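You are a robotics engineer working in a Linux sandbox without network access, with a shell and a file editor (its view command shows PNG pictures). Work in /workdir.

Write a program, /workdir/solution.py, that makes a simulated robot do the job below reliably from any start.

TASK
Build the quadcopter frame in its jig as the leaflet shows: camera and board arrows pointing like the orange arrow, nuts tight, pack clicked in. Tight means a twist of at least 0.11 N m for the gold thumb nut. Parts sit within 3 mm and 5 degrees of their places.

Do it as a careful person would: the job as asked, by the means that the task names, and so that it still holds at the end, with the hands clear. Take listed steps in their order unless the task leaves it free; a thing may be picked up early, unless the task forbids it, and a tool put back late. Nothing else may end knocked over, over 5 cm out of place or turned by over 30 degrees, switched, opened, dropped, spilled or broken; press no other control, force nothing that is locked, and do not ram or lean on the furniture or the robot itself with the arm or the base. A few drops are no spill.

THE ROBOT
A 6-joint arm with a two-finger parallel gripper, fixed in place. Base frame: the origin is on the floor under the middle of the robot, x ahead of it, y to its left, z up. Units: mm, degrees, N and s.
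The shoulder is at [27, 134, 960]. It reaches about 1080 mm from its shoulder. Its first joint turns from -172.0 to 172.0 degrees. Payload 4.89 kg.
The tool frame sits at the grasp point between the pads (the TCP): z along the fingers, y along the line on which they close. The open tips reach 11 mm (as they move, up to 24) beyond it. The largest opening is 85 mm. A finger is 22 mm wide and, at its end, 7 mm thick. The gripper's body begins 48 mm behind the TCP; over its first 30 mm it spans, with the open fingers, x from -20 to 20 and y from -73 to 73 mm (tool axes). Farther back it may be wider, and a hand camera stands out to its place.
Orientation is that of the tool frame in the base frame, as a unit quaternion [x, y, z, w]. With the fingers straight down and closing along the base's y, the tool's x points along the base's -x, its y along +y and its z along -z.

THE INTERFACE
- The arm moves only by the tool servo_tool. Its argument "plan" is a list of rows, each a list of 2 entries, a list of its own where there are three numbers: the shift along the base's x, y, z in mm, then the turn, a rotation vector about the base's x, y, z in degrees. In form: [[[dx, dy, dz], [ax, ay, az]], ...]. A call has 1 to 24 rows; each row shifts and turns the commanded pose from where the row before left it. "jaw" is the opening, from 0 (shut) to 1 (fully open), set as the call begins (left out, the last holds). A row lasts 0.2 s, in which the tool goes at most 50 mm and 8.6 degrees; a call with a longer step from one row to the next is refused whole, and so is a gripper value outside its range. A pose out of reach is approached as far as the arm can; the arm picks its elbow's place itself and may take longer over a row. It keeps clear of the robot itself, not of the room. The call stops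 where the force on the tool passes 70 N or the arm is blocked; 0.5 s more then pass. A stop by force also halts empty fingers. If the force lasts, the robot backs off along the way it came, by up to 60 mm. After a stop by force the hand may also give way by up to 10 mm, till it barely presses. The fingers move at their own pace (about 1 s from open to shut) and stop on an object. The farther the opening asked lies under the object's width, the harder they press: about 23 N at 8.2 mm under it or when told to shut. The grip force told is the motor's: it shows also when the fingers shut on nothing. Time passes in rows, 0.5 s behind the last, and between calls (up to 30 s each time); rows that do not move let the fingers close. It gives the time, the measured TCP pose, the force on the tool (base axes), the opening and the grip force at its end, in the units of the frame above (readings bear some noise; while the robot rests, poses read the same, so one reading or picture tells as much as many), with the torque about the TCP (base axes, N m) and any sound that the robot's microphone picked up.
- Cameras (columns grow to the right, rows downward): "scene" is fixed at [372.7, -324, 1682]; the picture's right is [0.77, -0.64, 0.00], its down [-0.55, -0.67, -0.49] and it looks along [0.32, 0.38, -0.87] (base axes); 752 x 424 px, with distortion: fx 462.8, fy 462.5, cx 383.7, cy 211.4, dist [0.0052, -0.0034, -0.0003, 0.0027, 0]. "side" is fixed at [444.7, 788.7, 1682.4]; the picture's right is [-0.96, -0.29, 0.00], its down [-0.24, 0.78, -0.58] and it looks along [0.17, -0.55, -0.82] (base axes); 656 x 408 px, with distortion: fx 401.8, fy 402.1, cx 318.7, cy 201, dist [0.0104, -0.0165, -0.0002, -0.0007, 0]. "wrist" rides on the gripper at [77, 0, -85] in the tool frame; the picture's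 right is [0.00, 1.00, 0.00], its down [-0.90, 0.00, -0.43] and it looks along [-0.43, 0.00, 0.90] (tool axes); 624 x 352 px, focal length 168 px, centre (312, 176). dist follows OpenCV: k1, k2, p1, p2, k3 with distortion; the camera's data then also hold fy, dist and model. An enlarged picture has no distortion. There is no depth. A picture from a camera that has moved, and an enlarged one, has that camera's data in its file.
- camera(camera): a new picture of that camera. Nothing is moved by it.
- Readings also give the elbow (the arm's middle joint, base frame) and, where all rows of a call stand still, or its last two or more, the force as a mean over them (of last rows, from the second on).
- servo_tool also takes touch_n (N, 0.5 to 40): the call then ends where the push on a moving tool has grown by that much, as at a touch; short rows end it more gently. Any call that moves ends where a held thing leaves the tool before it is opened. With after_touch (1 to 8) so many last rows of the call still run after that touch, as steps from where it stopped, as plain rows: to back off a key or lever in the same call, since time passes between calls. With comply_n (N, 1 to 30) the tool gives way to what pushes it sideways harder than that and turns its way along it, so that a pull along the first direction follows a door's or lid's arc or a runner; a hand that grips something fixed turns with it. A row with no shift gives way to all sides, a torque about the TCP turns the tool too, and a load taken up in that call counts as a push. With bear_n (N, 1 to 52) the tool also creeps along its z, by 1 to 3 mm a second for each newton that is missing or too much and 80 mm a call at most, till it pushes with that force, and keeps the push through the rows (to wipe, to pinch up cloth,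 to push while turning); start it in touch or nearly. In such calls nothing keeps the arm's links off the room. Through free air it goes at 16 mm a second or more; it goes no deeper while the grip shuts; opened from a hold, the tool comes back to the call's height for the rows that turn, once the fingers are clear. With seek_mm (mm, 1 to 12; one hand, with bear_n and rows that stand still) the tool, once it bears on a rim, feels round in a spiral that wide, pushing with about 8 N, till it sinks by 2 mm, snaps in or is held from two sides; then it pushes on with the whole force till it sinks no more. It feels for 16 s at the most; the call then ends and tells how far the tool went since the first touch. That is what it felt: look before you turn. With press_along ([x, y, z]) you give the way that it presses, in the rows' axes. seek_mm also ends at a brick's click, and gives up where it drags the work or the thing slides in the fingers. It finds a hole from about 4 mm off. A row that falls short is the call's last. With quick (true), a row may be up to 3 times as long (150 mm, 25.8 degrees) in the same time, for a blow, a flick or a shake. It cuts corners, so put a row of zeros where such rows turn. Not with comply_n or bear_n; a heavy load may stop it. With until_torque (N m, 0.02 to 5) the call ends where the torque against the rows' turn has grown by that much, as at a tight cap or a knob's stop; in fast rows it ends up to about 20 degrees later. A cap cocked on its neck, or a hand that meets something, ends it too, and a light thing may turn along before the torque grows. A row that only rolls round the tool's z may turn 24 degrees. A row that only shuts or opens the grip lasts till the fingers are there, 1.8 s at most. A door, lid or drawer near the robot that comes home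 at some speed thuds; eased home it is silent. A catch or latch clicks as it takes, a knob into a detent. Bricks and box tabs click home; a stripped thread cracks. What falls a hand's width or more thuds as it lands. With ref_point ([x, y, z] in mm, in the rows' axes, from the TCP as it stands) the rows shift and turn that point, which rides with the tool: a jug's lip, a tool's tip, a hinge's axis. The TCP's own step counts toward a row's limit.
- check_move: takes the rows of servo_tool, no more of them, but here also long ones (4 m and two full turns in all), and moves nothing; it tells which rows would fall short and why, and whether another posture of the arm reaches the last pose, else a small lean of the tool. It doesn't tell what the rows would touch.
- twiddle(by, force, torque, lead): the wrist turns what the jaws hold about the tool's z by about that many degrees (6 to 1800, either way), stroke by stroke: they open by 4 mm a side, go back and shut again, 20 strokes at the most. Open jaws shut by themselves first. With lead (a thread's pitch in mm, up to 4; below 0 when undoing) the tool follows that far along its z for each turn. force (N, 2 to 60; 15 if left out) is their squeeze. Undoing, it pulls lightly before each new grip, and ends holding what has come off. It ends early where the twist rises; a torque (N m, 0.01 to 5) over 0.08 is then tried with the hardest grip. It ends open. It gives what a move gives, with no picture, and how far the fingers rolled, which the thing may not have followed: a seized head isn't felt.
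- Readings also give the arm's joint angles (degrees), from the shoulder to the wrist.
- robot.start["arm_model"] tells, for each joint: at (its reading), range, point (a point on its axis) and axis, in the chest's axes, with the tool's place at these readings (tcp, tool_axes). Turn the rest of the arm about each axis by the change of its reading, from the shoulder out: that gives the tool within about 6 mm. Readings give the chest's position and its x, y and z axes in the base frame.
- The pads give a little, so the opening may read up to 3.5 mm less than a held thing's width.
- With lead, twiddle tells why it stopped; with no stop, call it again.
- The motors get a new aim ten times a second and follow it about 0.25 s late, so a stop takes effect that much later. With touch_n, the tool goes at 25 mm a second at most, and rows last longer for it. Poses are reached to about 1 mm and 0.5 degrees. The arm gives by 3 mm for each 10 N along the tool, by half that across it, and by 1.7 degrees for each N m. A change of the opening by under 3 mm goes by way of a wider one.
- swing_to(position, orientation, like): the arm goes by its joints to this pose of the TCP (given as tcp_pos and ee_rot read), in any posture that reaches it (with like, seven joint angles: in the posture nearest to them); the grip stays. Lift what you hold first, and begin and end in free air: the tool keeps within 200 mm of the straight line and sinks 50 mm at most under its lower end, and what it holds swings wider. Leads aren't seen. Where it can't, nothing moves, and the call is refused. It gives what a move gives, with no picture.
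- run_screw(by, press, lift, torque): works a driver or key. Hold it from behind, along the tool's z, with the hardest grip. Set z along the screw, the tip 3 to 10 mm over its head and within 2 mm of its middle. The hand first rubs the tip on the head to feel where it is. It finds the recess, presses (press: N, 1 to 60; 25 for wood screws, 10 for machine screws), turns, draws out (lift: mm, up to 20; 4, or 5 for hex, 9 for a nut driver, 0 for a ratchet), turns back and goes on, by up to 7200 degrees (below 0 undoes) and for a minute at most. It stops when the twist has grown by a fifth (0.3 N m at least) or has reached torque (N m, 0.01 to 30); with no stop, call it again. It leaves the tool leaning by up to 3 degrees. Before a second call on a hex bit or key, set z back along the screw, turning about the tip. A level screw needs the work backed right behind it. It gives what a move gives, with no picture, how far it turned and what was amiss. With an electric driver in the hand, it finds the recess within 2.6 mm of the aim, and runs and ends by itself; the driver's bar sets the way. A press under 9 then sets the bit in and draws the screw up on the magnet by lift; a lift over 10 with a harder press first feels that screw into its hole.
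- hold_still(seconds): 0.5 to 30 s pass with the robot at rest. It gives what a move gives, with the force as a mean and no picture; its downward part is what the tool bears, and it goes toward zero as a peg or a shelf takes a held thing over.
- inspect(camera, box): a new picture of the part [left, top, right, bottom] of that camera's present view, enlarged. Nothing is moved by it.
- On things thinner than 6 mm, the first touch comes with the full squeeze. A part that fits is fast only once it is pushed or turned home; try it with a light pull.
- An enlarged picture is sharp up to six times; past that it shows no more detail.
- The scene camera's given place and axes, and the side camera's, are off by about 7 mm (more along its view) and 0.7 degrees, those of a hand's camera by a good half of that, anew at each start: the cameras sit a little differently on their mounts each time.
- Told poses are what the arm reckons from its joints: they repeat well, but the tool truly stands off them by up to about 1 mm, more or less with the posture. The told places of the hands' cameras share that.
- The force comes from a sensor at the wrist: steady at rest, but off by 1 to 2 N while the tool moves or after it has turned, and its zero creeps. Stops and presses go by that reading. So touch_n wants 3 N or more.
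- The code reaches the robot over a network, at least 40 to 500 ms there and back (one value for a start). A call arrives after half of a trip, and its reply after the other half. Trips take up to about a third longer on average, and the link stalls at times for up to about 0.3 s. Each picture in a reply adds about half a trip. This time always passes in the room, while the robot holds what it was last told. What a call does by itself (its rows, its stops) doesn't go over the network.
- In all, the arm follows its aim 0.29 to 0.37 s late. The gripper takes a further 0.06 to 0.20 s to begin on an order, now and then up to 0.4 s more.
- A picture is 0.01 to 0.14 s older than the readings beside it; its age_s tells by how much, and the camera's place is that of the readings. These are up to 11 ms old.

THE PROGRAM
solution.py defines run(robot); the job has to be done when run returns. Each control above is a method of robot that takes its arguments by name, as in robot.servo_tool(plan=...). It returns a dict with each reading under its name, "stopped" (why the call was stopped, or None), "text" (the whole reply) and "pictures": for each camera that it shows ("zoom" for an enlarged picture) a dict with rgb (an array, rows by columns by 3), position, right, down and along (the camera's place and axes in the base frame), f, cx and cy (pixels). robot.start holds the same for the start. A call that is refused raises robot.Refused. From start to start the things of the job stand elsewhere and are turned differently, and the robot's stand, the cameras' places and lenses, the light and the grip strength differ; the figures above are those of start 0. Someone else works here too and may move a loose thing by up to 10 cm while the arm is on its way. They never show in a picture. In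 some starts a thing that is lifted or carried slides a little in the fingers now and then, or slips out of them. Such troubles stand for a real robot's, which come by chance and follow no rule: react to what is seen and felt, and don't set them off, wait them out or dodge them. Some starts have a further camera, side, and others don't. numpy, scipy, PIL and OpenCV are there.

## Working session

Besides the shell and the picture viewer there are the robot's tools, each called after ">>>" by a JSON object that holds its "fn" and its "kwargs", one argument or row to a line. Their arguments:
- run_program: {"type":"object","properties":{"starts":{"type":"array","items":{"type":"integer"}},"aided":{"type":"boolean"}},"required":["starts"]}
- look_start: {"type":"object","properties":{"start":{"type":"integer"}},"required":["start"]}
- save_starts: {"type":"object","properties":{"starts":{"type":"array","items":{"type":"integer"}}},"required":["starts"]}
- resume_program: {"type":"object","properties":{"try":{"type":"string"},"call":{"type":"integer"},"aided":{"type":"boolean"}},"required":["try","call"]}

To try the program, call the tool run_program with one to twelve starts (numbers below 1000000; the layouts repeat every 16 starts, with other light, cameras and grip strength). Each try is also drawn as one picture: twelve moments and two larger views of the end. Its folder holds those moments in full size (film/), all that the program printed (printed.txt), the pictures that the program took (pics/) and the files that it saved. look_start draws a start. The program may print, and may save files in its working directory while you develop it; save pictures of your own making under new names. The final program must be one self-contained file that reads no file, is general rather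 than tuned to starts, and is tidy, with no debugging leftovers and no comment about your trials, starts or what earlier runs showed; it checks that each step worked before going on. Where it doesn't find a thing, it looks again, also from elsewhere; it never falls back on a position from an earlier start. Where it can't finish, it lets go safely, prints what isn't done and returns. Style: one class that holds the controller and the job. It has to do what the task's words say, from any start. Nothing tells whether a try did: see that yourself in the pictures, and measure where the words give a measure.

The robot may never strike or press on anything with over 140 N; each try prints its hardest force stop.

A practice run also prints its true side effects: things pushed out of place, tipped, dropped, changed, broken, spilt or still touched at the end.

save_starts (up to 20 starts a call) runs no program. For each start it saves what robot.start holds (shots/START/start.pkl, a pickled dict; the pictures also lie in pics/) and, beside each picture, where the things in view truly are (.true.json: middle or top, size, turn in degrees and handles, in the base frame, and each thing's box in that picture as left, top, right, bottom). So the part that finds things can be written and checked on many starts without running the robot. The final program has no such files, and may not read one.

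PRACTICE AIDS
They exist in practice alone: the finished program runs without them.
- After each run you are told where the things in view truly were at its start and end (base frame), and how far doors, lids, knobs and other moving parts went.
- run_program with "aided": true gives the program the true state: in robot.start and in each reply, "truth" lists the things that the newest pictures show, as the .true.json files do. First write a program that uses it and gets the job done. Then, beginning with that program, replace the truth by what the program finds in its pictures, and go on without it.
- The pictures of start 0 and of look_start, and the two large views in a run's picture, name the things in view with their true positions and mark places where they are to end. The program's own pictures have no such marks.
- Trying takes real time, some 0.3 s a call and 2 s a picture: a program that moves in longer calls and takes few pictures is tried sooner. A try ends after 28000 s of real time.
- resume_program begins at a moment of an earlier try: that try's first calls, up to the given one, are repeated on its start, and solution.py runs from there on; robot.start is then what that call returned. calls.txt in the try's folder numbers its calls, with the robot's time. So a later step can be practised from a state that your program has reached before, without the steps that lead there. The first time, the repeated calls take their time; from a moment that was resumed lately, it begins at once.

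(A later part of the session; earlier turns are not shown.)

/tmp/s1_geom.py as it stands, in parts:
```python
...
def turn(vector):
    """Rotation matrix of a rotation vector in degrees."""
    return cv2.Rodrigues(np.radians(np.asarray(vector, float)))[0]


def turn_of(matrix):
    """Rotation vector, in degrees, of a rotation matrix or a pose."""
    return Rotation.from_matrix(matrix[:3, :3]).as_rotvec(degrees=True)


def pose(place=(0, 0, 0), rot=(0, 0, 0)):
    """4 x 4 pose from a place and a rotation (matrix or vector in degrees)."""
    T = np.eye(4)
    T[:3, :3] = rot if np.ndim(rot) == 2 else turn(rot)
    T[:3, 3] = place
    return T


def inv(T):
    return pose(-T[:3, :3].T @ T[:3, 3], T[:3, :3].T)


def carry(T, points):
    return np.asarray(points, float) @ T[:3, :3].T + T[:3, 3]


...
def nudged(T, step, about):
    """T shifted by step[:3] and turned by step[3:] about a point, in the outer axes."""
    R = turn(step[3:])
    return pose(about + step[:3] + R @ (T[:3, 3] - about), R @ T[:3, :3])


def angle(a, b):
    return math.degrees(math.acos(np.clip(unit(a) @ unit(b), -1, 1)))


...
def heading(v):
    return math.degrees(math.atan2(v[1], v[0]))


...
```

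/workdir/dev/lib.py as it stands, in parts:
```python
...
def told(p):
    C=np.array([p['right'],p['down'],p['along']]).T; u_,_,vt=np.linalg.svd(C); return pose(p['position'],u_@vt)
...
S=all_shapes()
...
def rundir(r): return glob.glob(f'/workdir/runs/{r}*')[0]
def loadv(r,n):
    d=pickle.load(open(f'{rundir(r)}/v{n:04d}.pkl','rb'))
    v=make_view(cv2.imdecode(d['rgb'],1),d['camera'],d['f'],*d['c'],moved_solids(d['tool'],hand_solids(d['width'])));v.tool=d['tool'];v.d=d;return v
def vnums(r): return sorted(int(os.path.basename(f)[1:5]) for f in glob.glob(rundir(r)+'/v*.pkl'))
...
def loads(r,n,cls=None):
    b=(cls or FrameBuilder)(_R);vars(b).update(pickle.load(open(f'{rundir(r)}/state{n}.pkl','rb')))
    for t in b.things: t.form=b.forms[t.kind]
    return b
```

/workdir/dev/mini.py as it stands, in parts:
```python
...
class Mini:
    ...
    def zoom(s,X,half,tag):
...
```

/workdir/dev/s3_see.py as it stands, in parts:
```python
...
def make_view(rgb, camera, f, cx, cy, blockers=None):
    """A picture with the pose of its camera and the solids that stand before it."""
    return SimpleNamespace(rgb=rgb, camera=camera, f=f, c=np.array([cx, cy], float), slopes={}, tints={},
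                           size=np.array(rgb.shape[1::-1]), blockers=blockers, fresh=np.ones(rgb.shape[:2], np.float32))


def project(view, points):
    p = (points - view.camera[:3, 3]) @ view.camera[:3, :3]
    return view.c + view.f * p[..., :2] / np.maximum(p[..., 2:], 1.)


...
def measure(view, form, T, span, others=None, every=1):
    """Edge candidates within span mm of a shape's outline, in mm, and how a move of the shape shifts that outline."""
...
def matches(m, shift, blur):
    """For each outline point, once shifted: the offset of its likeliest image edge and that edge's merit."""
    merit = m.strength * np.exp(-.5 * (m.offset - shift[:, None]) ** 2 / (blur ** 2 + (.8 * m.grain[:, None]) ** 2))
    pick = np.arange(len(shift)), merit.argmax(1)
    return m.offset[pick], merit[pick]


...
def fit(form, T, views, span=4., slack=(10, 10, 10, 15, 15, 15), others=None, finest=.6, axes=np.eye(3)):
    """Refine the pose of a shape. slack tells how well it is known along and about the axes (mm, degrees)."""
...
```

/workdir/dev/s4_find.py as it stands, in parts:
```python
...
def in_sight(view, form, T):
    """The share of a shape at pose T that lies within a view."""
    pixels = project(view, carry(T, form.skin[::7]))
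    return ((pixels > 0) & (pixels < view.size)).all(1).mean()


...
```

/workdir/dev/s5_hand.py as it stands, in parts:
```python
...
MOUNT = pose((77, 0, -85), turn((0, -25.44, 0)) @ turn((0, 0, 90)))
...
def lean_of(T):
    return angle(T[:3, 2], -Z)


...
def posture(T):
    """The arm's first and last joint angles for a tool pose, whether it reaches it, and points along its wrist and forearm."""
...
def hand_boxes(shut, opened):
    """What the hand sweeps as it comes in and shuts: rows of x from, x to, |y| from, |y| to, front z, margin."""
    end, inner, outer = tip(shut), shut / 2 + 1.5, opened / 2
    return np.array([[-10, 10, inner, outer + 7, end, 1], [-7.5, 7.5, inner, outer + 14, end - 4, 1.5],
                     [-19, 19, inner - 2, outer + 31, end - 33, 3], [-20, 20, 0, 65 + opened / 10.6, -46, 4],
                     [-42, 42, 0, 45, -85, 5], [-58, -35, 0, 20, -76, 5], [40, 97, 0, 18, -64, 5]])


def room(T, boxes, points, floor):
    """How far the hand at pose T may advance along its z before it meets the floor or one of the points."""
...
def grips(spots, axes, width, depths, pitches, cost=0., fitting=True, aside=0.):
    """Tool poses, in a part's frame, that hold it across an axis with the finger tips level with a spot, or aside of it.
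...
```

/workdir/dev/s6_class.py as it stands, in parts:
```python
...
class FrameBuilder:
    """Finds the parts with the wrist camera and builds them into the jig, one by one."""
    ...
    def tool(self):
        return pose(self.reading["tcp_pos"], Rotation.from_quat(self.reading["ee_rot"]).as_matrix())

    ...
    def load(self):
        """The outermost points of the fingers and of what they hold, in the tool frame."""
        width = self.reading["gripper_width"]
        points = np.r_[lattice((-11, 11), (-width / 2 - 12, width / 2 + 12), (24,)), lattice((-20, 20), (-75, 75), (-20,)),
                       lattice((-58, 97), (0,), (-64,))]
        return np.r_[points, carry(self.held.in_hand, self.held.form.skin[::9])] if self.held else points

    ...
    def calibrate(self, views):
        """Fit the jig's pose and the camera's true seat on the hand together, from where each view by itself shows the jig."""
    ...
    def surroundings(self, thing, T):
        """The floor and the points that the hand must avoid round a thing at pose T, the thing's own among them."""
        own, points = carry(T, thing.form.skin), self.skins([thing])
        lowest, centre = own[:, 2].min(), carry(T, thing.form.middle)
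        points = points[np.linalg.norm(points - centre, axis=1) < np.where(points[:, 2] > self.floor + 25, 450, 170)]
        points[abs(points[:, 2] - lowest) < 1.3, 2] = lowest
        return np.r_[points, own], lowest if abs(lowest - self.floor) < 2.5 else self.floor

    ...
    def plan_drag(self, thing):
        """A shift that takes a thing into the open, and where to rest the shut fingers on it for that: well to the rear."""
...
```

>>> {"fn": "run_program", "kwargs": {
  "starts": [400,401,402,403,404,405,406,407]
}}

```text
start 400: the program ran to its end; ended at 1468 s after 471 calls; force stops 0; side effects: none; picture: runs/032_start400/film.png
truly, at the start (base frame, mm): studded bottom plate middle [626.0, 174.0, 776.0], turned 11.0 degrees; motor arm middle [786.0, 463.0, 775.0], turned -171.0 degrees; motor arm middle [749.0, 640.0, 759.0], turned -31.0 degrees; motor arm middle [555.0, 306.0, 772.0], turned 167.0 degrees; motor arm middle [830.0, 310.0, 765.0], turned 57.0 degrees; red clamp plate middle [815.0, -52.0, 759.0], turned -90.0 degrees; blue speed controller middle [815.0, -145.0, 759.0], turned 0.0 degrees; green flight controller middle [815.0, -228.0, 759.0], turned 90.0 degrees; purple video board middle [735.0, -228.0, 759.0], turned -90.0 degrees; orange camera mount middle [967.0, -111.0, 756.0], turned 82.0 degrees; blue aerial mount middle [780.0, 44.0, 753.0], turned -146.0 degrees; clip plate middle [536.0, 16.0, 762.0], turned -75.0 degrees; gold thumb nut middle [691.0, -171.0, 751.0], turned 156.0 degrees; gold thumb nut middle [696.0, 45.0, 751.0], turned -105.0 degrees; gold thumb nut middle [562.0, -100.0, 745.0], turned -161.0 degrees; gold thumb nut middle [899.0, -203.0, 745.0], turned -71.0 degrees
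truly, at the end (base frame, mm): studded bottom plate middle [745.0, 150.0, 779.0], turned 90.0 degrees; motor arm middle [793.0, 198.0, 778.0], turned 46.0 degrees; motor arm middle [697.0, 102.0, 778.0], turned -134.0 degrees; motor arm middle [697.0, 198.0, 778.0], turned 135.0 degrees; motor arm middle [793.0, 103.0, 778.0], turned -44.0 degrees; red clamp plate middle [745.0, 150.0, 765.0], turned -90.0 degrees; blue speed controller middle [745.0, 150.0, 771.0], turned -90.0 degrees; green flight controller middle [745.0, 150.0, 779.0], turned -90.0 degrees; purple video board middle [745.0, 150.0, 787.0], turned -90.0 degrees; orange camera mount middle [746.0, 74.0, 775.0], turned -90.0 degrees; blue aerial mount middle [745.0, 248.0, 784.0], turned -90.0 degrees; clip plate middle [745.0, 150.0, 799.0], turned -90.0 degrees; gold thumb nut middle [766.0, 220.0, 800.0], turned 152.0 degrees; gold thumb nut middle [766.0, 80.0, 800.0], turned -6.0 degrees; gold thumb nut middle [724.0, 80.0, 800.0], turned -164.0 degrees; gold thumb nut middle [724.0, 220.0, 800.0], turned -58.0 degrees
The frame is built.

start 401: the program ran to its end; ended at 1450 s after 452 calls; force stops 0; side effects: none; picture: runs/032_start401/film.png
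truly, at the start (base frame, mm): studded bottom plate middle [718.0, 249.0, 779.0], turned -164.0 degrees; motor arm middle [561.0, 171.0, 768.0], turned -50.0 degrees; motor arm middle [745.0, 466.0, 759.0], turned 18.0 degrees; motor arm middle [711.0, 3.0, 765.0], turned -59.0 degrees; motor arm middle [874.0, 319.0, 763.0], turned 121.0 degrees; red clamp plate middle [815.0, -202.0, 759.0], turned -90.0 degrees; blue speed controller middle [815.0, -295.0, 759.0], turned 0.0 degrees; green flight controller middle [815.0, -378.0, 759.0], turned 90.0 degrees; purple video board middle [735.0, -378.0, 759.0], turned -90.0 degrees; orange camera mount middle [662.0, -126.0, 756.0], turned -97.0 degrees; blue aerial mount middle [946.0, -265.0, 749.0], turned 154.0 degrees; clip plate middle [560.0, -168.0, 765.0], turned -98.0 degrees; gold thumb nut middle [860.0, -102.0, 745.0], turned 37.0 degrees; gold thumb nut middle [637.0, -305.0, 751.0], turned -46.0 degrees; gold thumb nut middle [869.0, -24.0, 745.0], turned 65.0 degrees; gold thumb nut middle [557.0, -371.0, 745.0], turned -83.0 degrees
truly, at the end (base frame, mm): studded bottom plate middle [745.0, 0.0, 779.0], turned 90.0 degrees; motor arm middle [696.0, -47.0, 778.0], turned -136.0 degrees; motor arm middle [792.0, -49.0, 778.0], turned -46.0 degrees; motor arm middle [793.0, 48.0, 778.0], turned 45.0 degrees; motor arm middle [697.0, 48.0, 778.0], turned 136.0 degrees; red clamp plate middle [745.0, 1.0, 765.0], turned -90.0 degrees; blue speed controller middle [745.0, 0.0, 771.0], turned -90.0 degrees; green flight controller middle [745.0, 0.0, 779.0], turned -90.0 degrees; purple video board middle [745.0, 0.0, 787.0], turned -90.0 degrees; orange camera mount middle [745.0, -77.0, 775.0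], turned -90.0 degrees; blue aerial mount middle [745.0, 98.0, 784.0], turned -90.0 degrees; clip plate middle [745.0, 0.0, 799.0], turned -90.0 degrees; gold thumb nut middle [766.0, -70.0, 800.0], turned 10.0 degrees; gold thumb nut middle [724.0, 70.0, 800.0], turned -33.0 degrees; gold thumb nut middle [766.0, 70.0, 800.0], turned 36.0 degrees; gold thumb nut middle [724.0, -70.0, 800.0], turned -105.0 degrees
The frame is built.

start 402: the program ran to its end; ended at 1468 s after 454 calls; force stops 0; side effects: none; picture: runs/032_start402/film.png
truly, at the start (base frame, mm): studded bottom plate middle [567.0, 252.0, 767.0], turned -94.0 degrees; motor arm middle [709.0, 452.0, 779.0], turned -23.0 degrees; motor arm middle [858.0, 349.0, 765.0], turned 146.0 degrees; motor arm middle [787.0, 44.0, 765.0], turned 75.0 degrees; motor arm middle [780.0, 194.0, 772.0], turned -73.0 degrees; red clamp plate middle [815.0, -152.0, 759.0], turned -90.0 degrees; blue speed controller middle [815.0, -245.0, 759.0], turned 0.0 degrees; green flight controller middle [815.0, -328.0, 759.0], turned 90.0 degrees; purple video board middle [735.0, -328.0, 759.0], turned -90.0 degrees; orange camera mount middle [686.0, -230.0, 762.0], turned 165.0 degrees; blue aerial mount middle [908.0, -277.0, 749.0], turned -37.0 degrees; clip plate middle [578.0, -167.0, 764.0], turned -97.0 degrees; gold thumb nut middle [736.0, -424.0, 745.0], turned 95.0 degrees; gold thumb nut middle [524.0, -410.0, 745.0], turned 43.0 degrees; gold thumb nut middle [709.0, 55.0, 751.0], turned -55.0 degrees; gold thumb nut middle [721.0, -76.0, 745.0], turned -138.0 degrees
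truly, at the end (base frame, mm): studded bottom plate middle [745.0, 50.0, 779.0], turned -90.0 degrees; motor arm middle [697.0, 2.0, 778.0], turned -136.0 degrees; motor arm middle [793.0, 98.0, 778.0], turned 45.0 degrees; motor arm middle [697.0, 97.0, 778.0], turned 136.0 degrees; motor arm middle [793.0, 2.0, 778.0], turned -45.0 degrees; red clamp plate middle [745.0, 50.0, 765.0], turned -90.0 degrees; blue speed controller middle [745.0, 50.0, 771.0], turned -90.0 degrees; green flight controller middle [745.0, 50.0, 779.0], turned -90.0 degrees; purple video board middle [745.0, 50.0, 787.0], turned -90.0 degrees; orange camera mount middle [746.0, -26.0, 775.0], turned -90.0 degrees; blue aerial mount middle [745.0, 148.0, 784.0], turned -90.0 degrees; clip plate middle [745.0, 50.0, 799.0], turned -90.0 degrees; gold thumb nut middle [766.0, 120.0, 800.0], turned 114.0 degrees; gold thumb nut middle [724.0, 120.0, 800.0], turned 84.0 degrees; gold thumb nut middle [766.0, -20.0, 800.0], turned -177.0 degrees; gold thumb nut middle [724.0, -20.0, 800.0], turned -147.0 degrees
The frame is built.

start 403: the program ran to its end; ended at 824 s after 470 calls; force stops 0; side effects: none; picture: runs/032_start403/film.png
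truly, at the start (base frame, mm): studded bottom plate middle [592.0, 218.0, 781.0], turned -105.0 degrees; motor arm middle [870.0, 588.0, 759.0], turned -157.0 degrees; motor arm middle [755.0, 250.0, 751.0], turned -176.0 degrees; motor arm middle [774.0, 518.0, 765.0], turned -2.0 degrees; motor arm middle [786.0, 101.0, 769.0], turned -118.0 degrees; red clamp plate middle [865.0, -102.0, 759.0], turned -90.0 degrees; blue speed controller middle [865.0, -195.0, 759.0], turned 0.0 degrees; green flight controller middle [865.0, -278.0, 759.0], turned 90.0 degrees; purple video board middle [785.0, -278.0, 759.0], turned -90.0 degrees; orange camera mount middle [903.0, 85.0, 756.0], turned -162.0 degrees; blue aerial mount middle [1044.0, -310.0, 749.0], turned -124.0 degrees; clip plate middle [633.0, -24.0, 760.0], turned 90.0 degrees; gold thumb nut middle [764.0, 200.0, 751.0], turned -82.0 degrees; gold thumb nut middle [965.0, -231.0, 745.0], turned -131.0 degrees; gold thumb nut middle [819.0, 6.0, 751.0], turned -109.0 degrees; gold thumb nut middle [729.0, -384.0, 745.0], turned 94.0 degrees
truly, at the end (base frame, mm): studded bottom plate middle [795.0, 100.0, 779.0], turned -90.0 degrees; motor arm middle [748.0, 148.0, 778.0], turned 135.0 degrees; motor arm middle [747.0, 52.0, 778.0], turned -135.0 degrees; motor arm middle [843.0, 52.0, 778.0], turned -45.0 degrees; motor arm middle [843.0, 148.0, 778.0], turned 45.0 degrees; red clamp plate middle [795.0, 100.0, 765.0], turned -90.0 degrees; blue speed controller middle [795.0, 100.0, 771.0], turned -90.0 degrees; green flight controller middle [796.0, 100.0, 779.0], turned -90.0 degrees; purple video board middle [796.0, 100.0, 787.0], turned -90.0 degrees; orange camera mount middle [613.0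, -237.0, 756.0], turned 60.0 degrees; blue aerial mount middle [1119.0, -268.0, 749.0], turned -109.0 degrees; clip plate middle [633.0, -24.0, 760.0], turned 90.0 degrees; gold thumb nut middle [649.0, 341.0, 745.0], turned -125.0 degrees; gold thumb nut middle [965.0, -231.0, 745.0], turned -131.0 degrees; gold thumb nut middle [624.0, -172.0, 745.0], turned -107.0 degrees; gold thumb nut middle [729.0, -384.0, 745.0], turned 94.0 degrees
Stopped, as the aerial could not be fitted. Not fitted: aerial, camera, clip, nut, nut, nut, nut, pack

start 404: the program ran to its end; ended at 1759 s after 552 calls; force stops 0; side effects: none; picture: runs/032_start404/film.png
truly, at the start (base frame, mm): studded bottom plate middle [664.0, 260.0, 781.0], turned -92.0 degrees; motor arm middle [907.0, 604.0, 759.0], turned 171.0 degrees; motor arm middle [860.0, 436.0, 769.0], turned -171.0 degrees; motor arm middle [876.0, 115.0, 771.0], turned -36.0 degrees; motor arm middle [747.0, 352.0, 764.0], turned -87.0 degrees; red clamp plate middle [915.0, -102.0, 759.0], turned -90.0 degrees; blue speed controller middle [915.0, -195.0, 759.0], turned 0.0 degrees; green flight controller middle [915.0, -278.0, 759.0], turned 90.0 degrees; purple video board middle [835.0, -278.0, 759.0], turned -90.0 degrees; orange camera mount middle [660.0, -228.0, 756.0], turned 155.0 degrees; blue aerial mount middle [650.0, -405.0, 749.0], turned 81.0 degrees; clip plate middle [698.0, 53.0, 760.0], turned -10.0 degrees; gold thumb nut middle [869.0, -341.0, 747.0], turned 6.0 degrees; gold thumb nut middle [652.0, -116.0, 745.0], turned -73.0 degrees; gold thumb nut middle [688.0, -132.0, 745.0], turned -10.0 degrees; gold thumb nut middle [792.0, 116.0, 751.0], turned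 -114.0 degrees
truly, at the end (base frame, mm): studded bottom plate middle [845.0, 100.0, 779.0], turned -90.0 degrees; motor arm middle [796.0, 147.0, 778.0], turned 138.0 degrees; motor arm middle [798.0, 52.0, 778.0], turned -134.0 degrees; motor arm middle [894.0, 53.0, 778.0], turned -44.0 degrees; motor arm middle [893.0, 147.0, 778.0], turned 44.0 degrees; red clamp plate middle [845.0, 100.0, 765.0], turned -90.0 degrees; blue speed controller middle [845.0, 100.0, 771.0], turned -90.0 degrees; green flight controller middle [845.0, 100.0, 779.0], turned -90.0 degrees; purple video board middle [845.0, 100.0, 787.0], turned -90.0 degrees; orange camera mount middle [845.0, 24.0, 775.0], turned -90.0 degrees; blue aerial mount middle [846.0, 198.0, 784.0], turned -90.0 degrees; clip plate middle [845.0, 100.0, 799.0], turned -90.0 degrees; gold thumb nut middle [824.0, 30.0, 800.0], turned 82.0 degrees; gold thumb nut middle [824.0, 170.0, 800.0], turned -68.0 degrees; gold thumb nut middle [866.0, 170.0, 800.0], turned -11.0 degrees; gold thumb nut middle [866.0, 30.0, 800.0], turned 26.0 degrees
The frame is built.

start 405: the program ran to its end; ended at 1709 s after 535 calls; force stops 0; side effects: none; picture: runs/032_start405/film.png
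truly, at the start (base frame, mm): studded bottom plate middle [617.0, 264.0, 778.0], turned -36.0 degrees; motor arm middle [869.0, 599.0, 766.0], turned 155.0 degrees; motor arm middle [696.0, 565.0, 765.0], turned 41.0 degrees; motor arm middle [867.0, 432.0, 775.0], turned 174.0 degrees; motor arm middle [646.0, 450.0, 763.0], turned 35.0 degrees; red clamp plate middle [865.0, -52.0, 759.0], turned -90.0 degrees; blue speed controller middle [865.0, -145.0, 759.0], turned 0.0 degrees; green flight controller middle [865.0, -228.0, 759.0], turned 90.0 degrees; purple video board middle [785.0, -228.0, 759.0], turned -90.0 degrees; orange camera mount middle [804.0, 263.0, 756.0], turned -87.0 degrees; blue aerial mount middle [600.0, -163.0, 749.0], turned 44.0 degrees; clip plate middle [687.0, 106.0, 763.0], turned 9.0 degrees; gold thumb nut middle [721.0, -237.0, 751.0], turned -91.0 degrees; gold thumb nut middle [696.0, 234.0, 751.0], turned -24.0 degrees; gold thumb nut middle [707.0, 12.0, 745.0], turned 38.0 degrees; gold thumb nut middle [761.0, -52.0, 751.0], turned 41.0 degrees
truly, at the end (base frame, mm): studded bottom plate middle [795.0, 149.0, 779.0], turned 90.0 degrees; motor arm middle [747.0, 197.0, 778.0], turned 136.0 degrees; motor arm middle [843.0, 101.0, 778.0], turned -45.0 degrees; motor arm middle [748.0, 101.0, 778.0], turned -134.0 degrees; motor arm middle [843.0, 198.0, 778.0], turned 45.0 degrees; red clamp plate middle [795.0, 149.0, 765.0], turned -90.0 degrees; blue speed controller middle [795.0, 149.0, 771.0], turned -90.0 degrees; green flight controller middle [795.0, 149.0, 779.0], turned -90.0 degrees; purple video board middle [795.0, 149.0, 787.0], turned -90.0 degrees; orange camera mount middle [795.0, 73.0, 775.0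], turned -90.0 degrees; blue aerial mount middle [795.0, 247.0, 784.0], turned -90.0 degrees; clip plate middle [795.0, 149.0, 799.0], turned -90.0 degrees; gold thumb nut middle [774.0, 219.0, 800.0], turned -64.0 degrees; gold thumb nut middle [816.0, 79.0, 800.0], turned -35.0 degrees; gold thumb nut middle [774.0, 79.0, 800.0], turned 34.0 degrees; gold thumb nut middle [816.0, 219.0, 800.0], turned 15.0 degrees
The frame is built.

start 406: the program ran to its end; ended at 1571 s after 531 calls; force stops 0; side effects: none; picture: runs/032_start406/film.png
truly, at the start (base frame, mm): studded bottom plate middle [760.0, 206.0, 769.0], turned -6.0 degrees; motor arm middle [714.0, 707.0, 759.0], turned 36.0 degrees; motor arm middle [601.0, 409.0, 765.0], turned 115.0 degrees; motor arm middle [835.0, 580.0, 765.0], turned 152.0 degrees; motor arm middle [585.0, 526.0, 763.0], turned 29.0 degrees; red clamp plate middle [815.0, -2.0, 759.0], turned -90.0 degrees; blue speed controller middle [815.0, -95.0, 759.0], turned 0.0 degrees; green flight controller middle [815.0, -178.0, 759.0], turned 90.0 degrees; purple video board middle [735.0, -178.0, 759.0], turned -90.0 degrees; orange camera mount middle [542.0, -142.0, 756.0], turned -23.0 degrees; blue aerial mount middle [682.0, -25.0, 755.0], turned -86.0 degrees; clip plate middle [568.0, 67.0, 762.0], turned 83.0 degrees; gold thumb nut middle [826.0, 318.0, 747.0], turned 2.0 degrees; gold thumb nut middle [592.0, -192.0, 745.0], turned 165.0 degrees; gold thumb nut middle [994.0, -109.0, 745.0], turned -152.0 degrees; gold thumb nut middle [899.0, -174.0, 745.0], turned -1.0 degrees
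truly, at the end (base frame, mm): studded bottom plate middle [745.0, 200.0, 779.0], turned -90.0 degrees; motor arm middle [695.0, 247.0, 778.0], turned 138.0 degrees; motor arm middle [793.0, 249.0, 778.0], turned 46.0 degrees; motor arm middle [696.0, 153.0, 778.0], turned -137.0 degrees; motor arm middle [793.0, 152.0, 778.0], turned -45.0 degrees; red clamp plate middle [745.0, 200.0, 765.0], turned -90.0 degrees; blue speed controller middle [745.0, 200.0, 771.0], turned -90.0 degrees; green flight controller middle [745.0, 200.0, 779.0], turned -90.0 degrees; purple video board middle [745.0, 200.0, 787.0], turned -90.0 degrees; orange camera mount middle [745.0, 123.0, 775.0], turned -90.0 degrees; blue aerial mount middle [744.0, 298.0, 784.0], turned -90.0 degrees; clip plate middle [745.0, 200.0, 799.0], turned 90.0 degrees; gold thumb nut middle [724.0, 130.0, 800.0], turned 112.0 degrees; gold thumb nut middle [766.0, 270.0, 800.0], turned -173.0 degrees; gold thumb nut middle [724.0, 270.0, 800.0], turned 12.0 degrees; gold thumb nut middle [766.0, 130.0, 800.0], turned -8.0 degrees
The frame is built.

start 407: the program ran to its end; ended at 1673 s after 477 calls; force stops 0; side effects: none; picture: runs/032_start407/film.png
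truly, at the start (base frame, mm): studded bottom plate middle [602.0, 186.0, 778.0], turned -166.0 degrees; motor arm middle [749.0, 440.0, 765.0], turned -91.0 degrees; motor arm middle [598.0, 466.0, 762.0], turned -64.0 degrees; motor arm middle [878.0, 218.0, 751.0], turned -82.0 degrees; motor arm middle [812.0, 74.0, 765.0], turned 73.0 degrees; red clamp plate middle [815.0, -102.0, 759.0], turned -90.0 degrees; blue speed controller middle [815.0, -195.0, 759.0], turned 0.0 degrees; green flight controller middle [815.0, -278.0, 759.0], turned 90.0 degrees; purple video board middle [735.0, -278.0, 759.0], turned -90.0 degrees; orange camera mount middle [710.0, -405.0, 756.0], turned -109.0 degrees; blue aerial mount middle [664.0, 47.0, 762.0], turned 79.0 degrees; clip plate middle [547.0, -215.0, 747.0], turned 67.0 degrees; gold thumb nut middle [796.0, -43.0, 748.0], turned 162.0 degrees; gold thumb nut middle [868.0, -26.0, 745.0], turned 107.0 degrees; gold thumb nut middle [679.0, 135.0, 751.0], turned -111.0 degrees; gold thumb nut middle [870.0, 60.0, 745.0], turned -151.0 degrees
truly, at the end (base frame, mm): studded bottom plate middle [745.0, 100.0, 779.0], turned 90.0 degrees; motor arm middle [793.0, 148.0, 778.0], turned 45.0 degrees; motor arm middle [698.0, 52.0, 778.0], turned -134.0 degrees; motor arm middle [696.0, 147.0, 778.0], turned 137.0 degrees; motor arm middle [793.0, 52.0, 778.0], turned -46.0 degrees; red clamp plate middle [745.0, 100.0, 765.0], turned -90.0 degrees; blue speed controller middle [745.0, 100.0, 771.0], turned -90.0 degrees; green flight controller middle [745.0, 100.0, 779.0], turned -90.0 degrees; purple video board middle [745.0, 100.0, 787.0], turned -90.0 degrees; orange camera mount middle [746.0, 24.0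, 775.0], turned -90.0 degrees; blue aerial mount middle [745.0, 198.0, 784.0], turned -90.0 degrees; clip plate middle [745.0, 100.0, 799.0], turned 90.0 degrees; gold thumb nut middle [724.0, 30.0, 800.0], turned 36.0 degrees; gold thumb nut middle [766.0, 170.0, 800.0], turned 72.0 degrees; gold thumb nut middle [766.0, 30.0, 800.0], turned -125.0 degrees; gold thumb nut middle [724.0, 170.0, 800.0], turned 177.0 degrees
The frame is built.
```

```bash
cd /workdir/runs/032_start403; ls | head; ls pics | wc -l; ls pics | tail -3; cat > /workdir/dev/fp.py <<'EOF'
import sys,glob,json,cv2,numpy as np,os
d=glob.glob(f'/workdir/runs/{sys.argv[1]}*')[0]
F=sorted(glob.glob(d+'/pics/*zoom.png')); ims=[]
for k in eval('['+sys.argv[2]+']'):
    f=F[k]; j=json.load(open(f[:-4]+'.json')); im=cv2.resize(cv2.imread(f),(400,226),interpolation=cv2.INTER_AREA)
    cv2.putText(im,os.path.basename(f)[:4]+str(np.round(j['position']).astype(int)),(3,14),0,.45,(255,0,255),1); ims.append(im)
while len(ims)%4: ims.append(0*ims[0])
cv2.imwrite('/tmp/a.png',np.vstack([np.hstack(ims[i:i+4]) for i in range(0,len(ims),4)]))
EOF
python - <<'EOF'
import glob,json,numpy as np
for k,f in enumerate(sorted(glob.glob('pics/*zoom.png'))):
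    j=json.load(open(f[:-4]+'.json'))
    if j['position'][0]>900 and j['position'][1]<-150: print(k,end=' ')
EOF
grep -h "in place" /workdir/runs/029_start29[15]/log.txt /workdir/runs/028_start281/log.txt | grep -E "seen4[0-9][0-9]" | sed 's/.*>//' | head -30
```

```text
calls.txt
film
film.png
pics
printed.txt
solution.py
348
514_zoom.png
516_zoom.json
516_zoom.png
23 24 27 115 116 141 142 143 144 145 146 147 148 149 150 151 152 153 154 155 156 157 158 159 160 161 162 163 164 165 166 167 168 169 170  [[0.03 0.12 0.44] [ 0.4 -0.1 -0.3]]
 [[ 0.19 -0.31  0.87] [ 0.1 -0.   0.2]]
 [[-1.15 -0.68  1.57] [-0.4  0.6  0.3]]
 [[-0.55  0.37 -0.46] [ 0.1 -0.4  0.1]]
 [[-0.18  0.4   0.16] [0.2 0.3 0.1]]
 [[ 0.17 -0.01 -0.21] [0.3 0.1 0.2]]
 [[-0.12  0.54 -0.03] [0.2 0.1 0.1]]
 [[ 0.69 -0.05 -0.18] [-0.2 -0.9  0.2]]
 [[ 0.01 -0.67  0.31] [ 0.1 -0.1  0.1]]
 [[-0.44 -0.16 -0.2 ] [ 0.2 -0.4 -0.2]]
 [[-0.8  -0.59  1.76] [0.  0.6 0.3]]
 [[-0.65 -0.04  0.39] [-0.   0.2 -0.3]]
 [[-0.43  0.11 -0.02] [-0.2 -0.2  0.1]]
 [[ 0.45 -0.06  1.5 ] [-0.2  1.9 -0.3]]
 [[-0.92 -0.09  0.34] [0.  0.6 0.2]]
 [[-0.32  0.04  0.1 ] [ 0.3  0.3 -0.2]]
 [[ 0.21  0.11 -0.5 ] [ 0.1 -0.4 -0.3]]
 [[ 0.18  0.74 -0.4 ] [ 0.1 -0.6 -0. ]]
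 [[ 0.   -0.05  0.05] [ 0.  -0.3  0.3]]
 [[ 0.73 -0.   -0.78] [ 0.1 -1.5 -0.2]]
```

```bash
cd /workdir/dev; python fp.py 032_start403 "27,115,116,141,142,143,144,145,146,147,148,149,150,151,152,153,154,155,156,170"; awk '$1>=375 && $1<=425' /workdir/runs/032_start403/calls.txt | awk '{printf "%s:%s:%s ",$1,$2,substr($4,1,3)}'
```

```text
375:659.6:ser 376:660.4:ser 377:662.1:ser 378:663.8:ser 379:663.8:ins 380:667.2:ser 381:667.3:ins 382:669.6:ser 383:669.6:ins 384:672.0:ser 385:672.0:ins 386:674.3:ser 387:674.4:ins 388:676.7:ser 389:676.8:ins 390:678.7:ser 391:678.7:ins 392:680.9:ser 393:680.9:ins 394:683.0:ser 395:683.1:ins 396:685.2:ser 397:685.3:ins 398:687.6:ser 399:687.6:ins 400:689.3:ser 401:689.4:ins 402:691.7:ser 403:691.8:ins 404:693.9:ser 405:694.0:ins 406:696.1:ser 407:696.1:ins 408:698.3:ser 409:698.3:ins 410:709.2:ser 411:709.3:ins 412:712.2:ser 413:712.2:ins 414:717.1:ser 415:717.2:ins 416:720.1:ser 417:720.2:ins 418:724.9:ser 419:724.9:ins 420:727.9:ser 421:727.9:ins 422:732.6:ser 423:732.6:ins 424:735.5:ser 425:735.6:ins 
```

View /tmp/a.png

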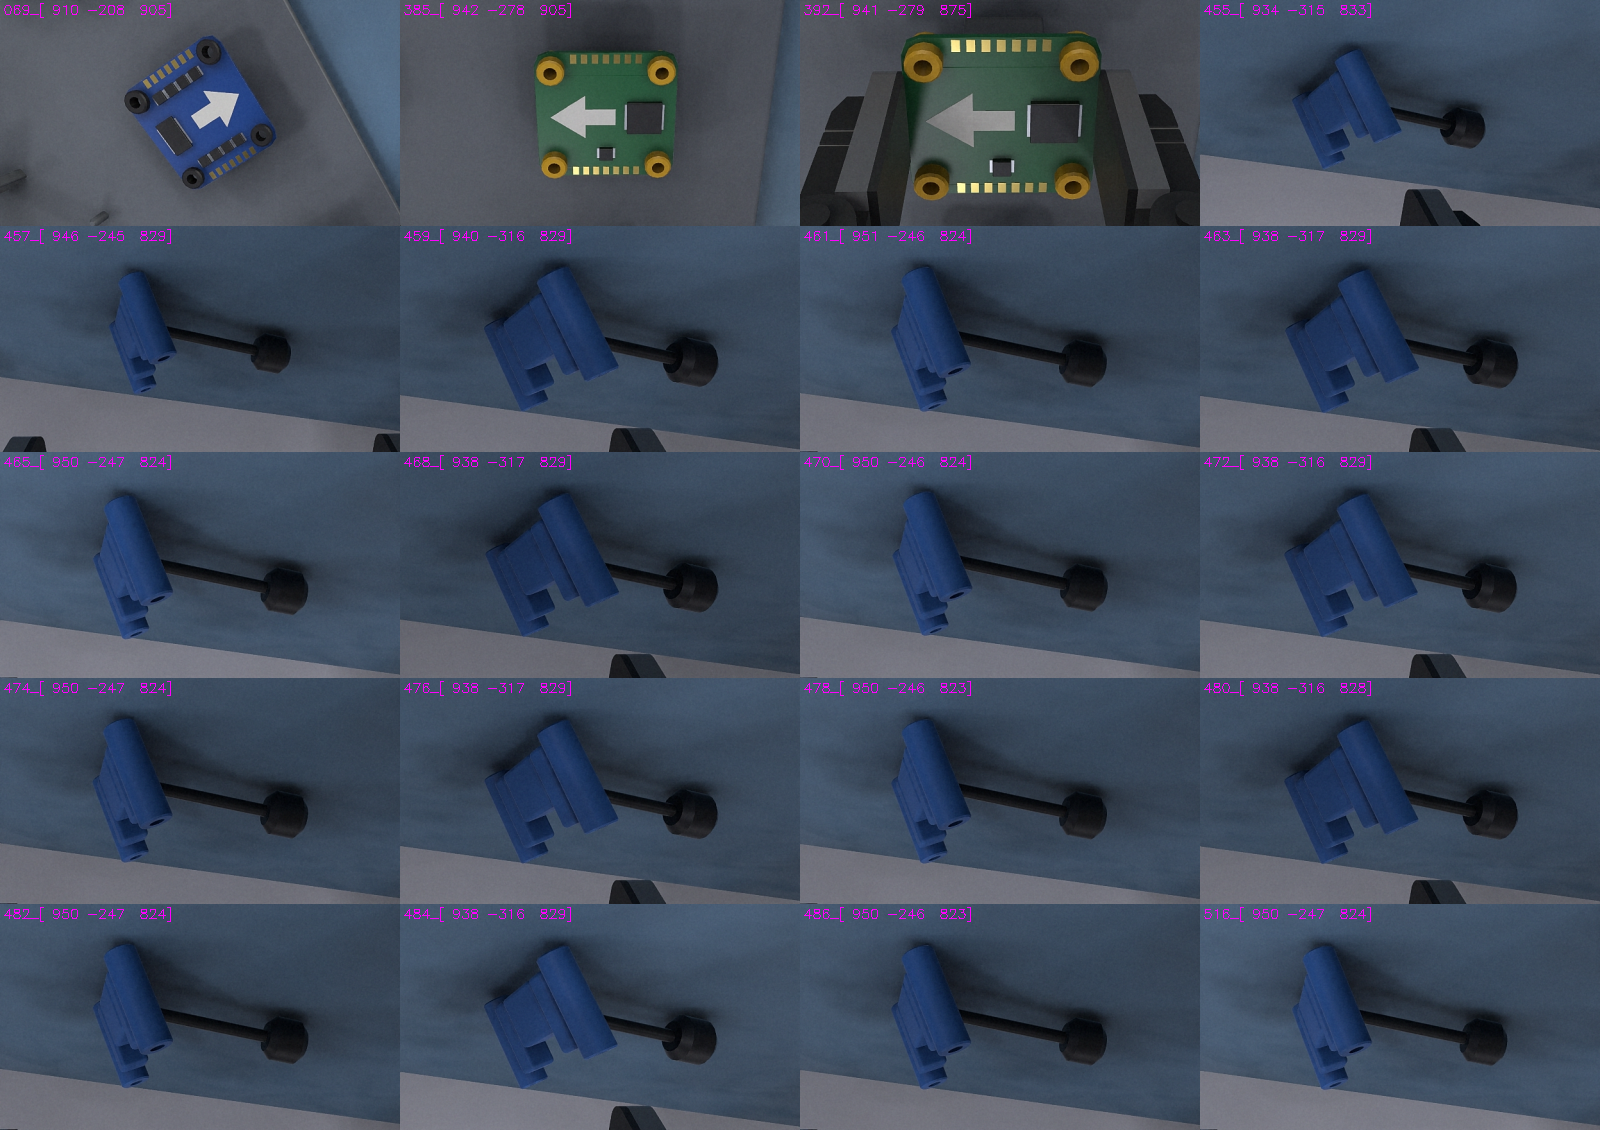

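```bash
cd /workdir/dev; cat > /tmp/t20.py <<'EOF'
exec(open('/workdir/dev/lib.py').read())
b=loads('029_start291',573)
t=[t for t in b.things if t.kind=='aerial'][0]
print(t.loose,carry(t.T,t.form.middle),heading(t.T[:3,0]),angle(t.T[:3,2],Z))
R=turn((-109-heading(t.T[:3,0]))*Z)@t.T[:3,:3]
t.T=pose(np.array([1119,-268,carry(t.T,t.form.middle)[2]])-R@t.form.middle,R); t.parked=[]
own=carry(t.T,t.form.skin); print('r range',np.hypot(own[:,0]-60,own[:,1]).min(),np.hypot(own[:,0]-60,own[:,1]).max(),own[:,2].min(),own[:,2].max())
around=b.surroundings(t,t.T); out=[]
for g in b.grips['aerial']:
    T=t.T@g.T; p=posture(T)
    if lean_of(T)<72 and p.stretch<830 and abs(p.last)<167:
        out.append((round(p.stretch),round(lean_of(T)),g.width,round(room(T,hand_boxes(g.width,g.width+5),*around),1),g.least,round(p.joints[:,2].min()-740)))
print(sorted(out)[:14])
print(b.plan_drag(t))
EOF
python /tmp/t20.py
cat > /tmp/t21.py <<'EOF'
exec(open('/workdir/dev/lib.py').read())
for r in ('029_start291','029_start295','028_start281'):
    N=vnums(r); print(r)
    seen={}
    for n in N:
        v=loadv(r,n)
        jig=[T for k,T in v.d['things'] if k=='jig']
        if not jig: continue
        for k,T in v.d['things']:
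            L=inv(jig[0])@T
            if k=='arm' and np.linalg.norm(L[:2,3])<2 and in_sight(v,S['arm'],T)>.97:
                f=fit(S['arm'],T,[v],5,(.5,.5,.5,.3,.3,4)); 
                if f.score>.45: seen.setdefault(round(heading(L[:3,0])/45)*45,[]).append('%d:%.1f'%(n,turn_of(inv(T)@f.T)[2]))
    for a,l in seen.items(): print('  ',a,' '.join(l[::max(1,len(l)//12)]))
EOF
timeout 400 python /tmp/t21.py
```

```text
True [1043.39 -310.46  747.87] -124.15928724870716 32.96323894014926
r range 1064.0941334639501 1116.866529937622 739.6170484253603 772.3834810281662
[(811, 65, 10.2, -99.0, 0, 45), (811, 65, 10.2, -99.0, 0, 45), (812, 65, 10.2, -99.0, 0, 38), (812, 65, 10.2, -99.0, 0, 38), (812, 71, 10.2, -99.0, 0, 14), (812, 71, 10.2, -99.0, 0, 14), (813, 71, 10.2, -99.0, 0, 7), (813, 71, 10.2, -99.0, 0, 7), (816, 59, 10.2, -99.0, 0, 75), (816, 59, 10.2, -99.0, 0, 75), (817, 59, 10.2, -99.0, 0, 68), (817, 59, 10.2, -99.0, 0, 68), (826, 54, 10.2, np.float64(-71.3), 0, 105), (826, 54, 10.2, np.float64(-71.3), 0, 105)]
None
029_start291
   45 211:-0.4 231:-0.5 235:-0.4 237:-0.6 477:1.2 483:1.3
   135 291:0.2 481:-0.2 546:-0.3 749:-0.4
   -135 312:0.4
   -45 394:0.1
029_start295
   45 197:0.1 217:-0.2 221:-0.0 223:-0.2 462:0.0 464:-0.0
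   135 264:-0.2 462:-0.2 464:-0.5
   -135 345:0.3 393:0.3 395:0.4 397:0.3 399:0.4 401:0.4 403:0.4 466:0.5 468:0.3
   -45 442:-0.3 466:-0.2 468:-0.4
028_start281
   45 245:0.1 391:0.1 393:-0.4 395:-0.5 397:0.2 452:0.3
   135 299:-0.3 393:0.2 395:0.1
   -135 333:0.2 395:0.2
   -45 371:-0.3 395:-0.4 397:-0.3
```

```bash
cd /workdir/dev; cat > /tmp/t21.py <<'EOF'
exec(open('/workdir/dev/lib.py').read())
import re
for r in sys.argv[1:]:
    N=vnums(r); print(r,[ (m[1],m[2]) for m in re.finditer(r'CHECKPOINT (\d+) done (\d+)',open(rundir(r)+'/log.txt').read())][4:])
    seen={}
    for n in N[60:]:
        v=loadv(r,n)
        jig=[T for k,T in v.d['things'] if k=='jig']
        for k,T in v.d['things']:
            L=inv(jig[0])@T
            if k=='arm' and np.linalg.norm(L[:2,3])<2:
                px=project(v,carry(T,[[110,0,22]]))[0]
                if not ((px>25).all() and (px<v.size-25).all()): continue
                sc=[]
                A=np.arange(-4,4.1,.5)
                for a in A:
                    m=measure(v,S['arm'],nudged(T,np.r_[0,0,0,0,0,a],carry(T,(26,0,0))),1)
                    k2=m and S['arm'].edges[m.rows,0]>90
                    sc.append(0 if not m or m.weight[k2].sum()<60 else matches(m,0*m.weight,.3)[1][k2]@m.weight[k2]/m.weight[k2].sum())
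                if max(sc)>.33: seen.setdefault(round(heading(T[:3,0])/45)*45,[]).append('%d:%.1f'%(n,A[np.argmax(sc)]))
    for a,l in seen.items(): print('  ',a,' '.join(l[::max(1,len(l)//22)]))
EOF
timeout 500 python /tmp/t21.py 029_start291 028_start281 021_start212 021_start214 021_start215
```

```text
029_start291 [('312', '4'), ('394', '5'), ('456', '6'), ('504', '7'), ('524', '8'), ('573', '9'), ('609', '10'), ('630', '11'), ('671', '12'), ('727', '13'), ('784', '14'), ('802', '15'), ('838', '16')]
   -45 211:-0.5 231:-0.5 235:-1.0 237:-0.5 414:1.0 416:0.5 418:0.5 420:0.5 431:1.5 477:1.5 479:1.0 481:1.0 483:1.5 544:1.5 546:1.0 691:1.5 693:1.0 695:1.0 697:2.0 747:1.5 859:1.5 861:1.0
   45 291:0.0 479:0.5 481:0.0 544:0.0 546:0.0 664:0.5 666:0.0 693:0.0 695:0.0 747:0.0 749:0.0 861:0.0
   135 312:0.0 349:0.5 355:1.0 481:0.0 548:0.5 550:-0.5 695:0.0 751:0.0 753:0.0 863:0.0
   -135 394:0.5 481:0.5 483:0.5 548:0.0 550:0.5 646:0.5 648:0.5 695:0.5 697:0.5 753:0.5 855:2.5 857:1.0 863:0.5 865:0.5
028_start281 [('333', '4'), ('371', '5'), ('429', '6'), ('479', '7'), ('517', '8'), ('538', '9'), ('559', '10'), ('616', '11'), ('635', '12'), ('679', '13'), ('697', '14'), ('748', '15'), ('855', '16'), ('872', '17')]
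   -45 245:0.0 387:0.5 389:0.5 391:1.0 393:0.0 395:0.0 397:0.5 450:1.5 452:1.0 454:0.5 456:1.0 580:0.0 582:-0.5 628:0.0 630:0.0 655:1.0 657:0.0 659:0.0 661:1.0 802:1.5
   45 299:-0.5 393:-0.5 395:-0.5 452:-0.5 454:-1.0 580:-4.0 582:-3.0 628:-3.5 630:-4.0 657:-3.5 659:-4.0
   135 333:0.0 395:0.0 454:0.0 584:-1.5 586:-2.0 590:-1.0 659:0.5
   -135 371:-0.5 395:-0.5 397:0.5 454:0.0 586:0.0 659:0.0 661:1.0 713:0.0 715:0.0
021_start212 [('269', '4'), ('305', '5'), ('324', '6'), ('344', '7'), ('367', '8'), ('386', '9'), ('407', '10'), ('427', '11'), ('446', '12'), ('466', '13'), ('484', '14'), ('504', '15'), ('553', '16'), ('571', '17')]
   -45 213:0.0 439:-0.5 441:-0.5
   45 233:0.0 439:0.0 441:-0.5
   135 269:0.0
   -135 305:0.0
021_start214 [('262', '4'), ('296', '5'), ('318', '6'), ('339', '7'), ('362', '8'), ('381', '9'), ('403', '10'), ('480', '11'), ('497', '12'), ('517', '13'), ('537', '14'), ('574', '15'), ('611', '16'), ('632', '17')]
   -45 177:0.5 196:0.5 200:-0.5 202:0.5 422:1.0 424:0.0 450:1.0 452:0.5 492:0.5 497:0.5
   45 227:0.0 424:0.0 452:0.0
   135 262:0.5 426:0.0 454:-0.5
   -135 296:0.5 426:0.0 428:0.5 454:0.0 456:0.5 458:0.5 460:1.0 482:0.5 492:0.0 497:0.0
021_start215 [('222', '4'), ('271', '5'), ('288', '6'), ('308', '7'), ('329', '8'), ('350', '9'), ('368', '10'), ('389', '11'), ('408', '12'), ('426', '13'), ('444', '14'), ('462', '15'), ('483', '16'), ('500', '17')]
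   45 177:0.5 180:1.0 182:0.5 184:0.0 186:0.5 188:0.5 190:0.5 225:1.0 227:0.5 456:0.5
   -45 184:0.5 190:0.5 401:1.0
   135 222:0.0
   -135 271:0.0
```

```bash
cd /workdir/dev; cat > /tmp/t22.py <<'EOF'
exec(open('/workdir/dev/lib.py').read())
def views_of(r):
    out=[]
    for f in sorted(glob.glob(rundir(r)+'/pics/*zoom.png')):
        p=U.load(f); tool=told(p)@inv(MOUNT); v=make_view(p['rgb'],tool@MOUNT,p['f'],p['cx'],p['cy']); v.tool=tool; v.n=int(os.path.basename(f)[:3]); out.append(v)
    return out
for r,xy in (('032_start406',(745,200)),('032_start404',(845,100)),('032_start407',(745,100))):
    V=views_of(r); b=FrameBuilder(_R)
    b.jig=fit(S['jig'],pose((*xy,746),(0,0,-90)),V[:2],8,S['jig'].slack,None,1.5).T
    b.calibrate([V[14]]+V[17:23]); print(r,b.jig[:3,3],len(V))
    seen={}
    for v in V[60:]:
        v.camera=v.tool@b.mount
        for a0 in (45,135,-135,-45):
            T=b.jig@pose((0,0,12.7),(0,0,a0))
            px=project(v,carry(T,[[110,0,22]]))[0]
            if not ((px>10).all() and (px<v.size-10).all()): continue
            sc=[]; A=np.arange(-4,4.1,.5)
            for a in A:
                m=measure(v,S['arm'],nudged(T,np.r_[0,0,0,0,0,a],carry(T,(26,0,0))),1)
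                k2=m and S['arm'].edges[m.rows,0]>90
                sc.append(0 if not m or m.weight[k2].sum()<50 else matches(m,0*m.weight,.3)[1][k2]@m.weight[k2]/m.weight[k2].sum())
            if max(sc)>.3: seen.setdefault(round(heading(T[:3,0])/45)*45,[]).append('%d:%.1f'%(v.n,A[np.argmax(sc)]))
        v.slopes={}
    for a,l in seen.items(): print('  ',a,' '.join(l[-24:]))
    print('   low views',' '.join('%d(%d,%d,%d l%d y%d)'%(v.n,*carry(inv(b.jig),v.tool[:3,3]),lean_of(v.tool),heading(-v.tool[:3,0])) for v in V[-62:] if np.linalg.norm(carry(inv(b.jig),v.tool[:3,3])[:2])<110 and v.tool[2,3]<850)[:1500])
EOF
timeout 550 python /tmp/t22.py
```

```text
032_start406 [744.45 199.84 746.19] 173
   -45 195:0.0 429:0.0 431:0.0 433:0.0 439:-0.5
   45 219:0.0 386:0.5 388:0.0 578:1.0 580:1.0 585:1.0
   135 255:-0.5 386:-0.5 388:-0.5 578:2.5 580:2.5 585:2.5
   -135 292:-0.5 419:0.0 429:-0.5 431:-0.5 433:-0.5 439:-0.5
   low views 351(0,0,69 l0 y0) 356(0,0,87 l0 y0) 368(0,0,70 l0 y0) 374(0,0,95 l0 y0) 386(-70,-1,91 l0 y89) 388(-71,0,90 l0 y90) 395(-71,0,79 l0 y90) 407(69,0,87 l0 y-89) 409(69,0,90 l0 y-90) 416(68,0,78 l0 y-90) 429(1,-1,73 l0 y89) 431(0,0,73 l0 y89) 433(1,0,73 l0 y89) 439(0,0,97 l0 y89) 451(70,21,82 l1 y0) 453(69,21,82 l1 y0) 491(-69,-23,82 l0 y14) 493(-69,-21,83 l0 y14) 515(-70,20,83 l0 y14) 517(-70,21,82 l0 y14) 555(68,-22,83 l0 y-14) 557(69,-21,82 l0 y-15) 578(0,-1,94 l0 y89) 580(0,0,93 l1 y89)
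032_start404 [844.88  99.91 746.25] 169
   45 217:0.0 436:0.0 438:0.0 440:0.0 487:0.0
   135 259:0.0 290:0.0 292:0.0 294:0.0 296:0.0 298:0.0 300:-0.5 436:0.0 438:-0.5 440:-0.5 447:0.0
   -135 342:0.0 610:1.0
   -45 605:1.5 610:1.5
   low views 377(0,0,70 l0 y0) 383(0,0,78 l0 y0) 397(1,1,69 l0 y0) 399(0,0,70 l0 y0) 405(0,0,86 l0 y0) 417(0,1,69 l0 y0) 422(0,2,95 l0 y0) 436(-69,-1,91 l1 y89) 438(-69,0,91 l0 y89) 440(-70,0,90 l0 y90) 447(-69,0,79 l0 y90) 459(70,0,93 l0 y89) 461(71,0,91 l0 y90) 467(71,0,82 l0 y90) 480(0,1,75 l0 y0) 482(0,0,75 l0 y0) 487(0,0,99 l0 y0) 500(70,21,83 l0 y-29) 522(-69,-21,83 l0 y0) 544(-70,22,83 l0 y0) 546(-69,22,83 l0 y0) 582(70,-22,84 l0 y-15) 584(69,-21,83 l0 y-15) 605(0,0,94 l0 y-90)
032_start407 [744.27 100.1  745.86] 148
   45 212:0.5 214:0.0 216:0.0 384:0.0 386:0.0 429:0.0
   135 253:0.0 384:0.0 386:0.0
   -135 288:0.5 534:1.0
   -45 429:0.0 441:-0.5 529:-1.0 534:-0.5
   low views 301(0,0,65 l0 y-89) 303(0,0,64 l0 y-89) 308(0,0,70 l0 y-90) 322(0,2,71 l0 y0) 324(0,1,70 l0 y0) 330(0,2,79 l0 y0) 344(0,0,70 l0 y0) 347(0,0,71 l0 y0) 352(0,1,87 l0 y0) 365(0,0,70 l0 y0) 370(0,0,95 l0 y0) 384(-69,0,91 l0 y-90) 386(-68,0,90 l0 y-90) 392(-69,0,79 l0 y-90) 405(70,0,90 l0 y-90) 411(70,0,78 l0 y-90) 423(0,0,75 l0 y0) 429(0,0,99 l0 y0) 441(70,21,83 l0 y-15) 463(-69,-21,83 l0 y0) 485(-70,20,83 l0 y0) 487(-69,20,82 l0 y0) 508(71,-20,84 l1 y0) 529(0,0,93 l0 y-90)
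```

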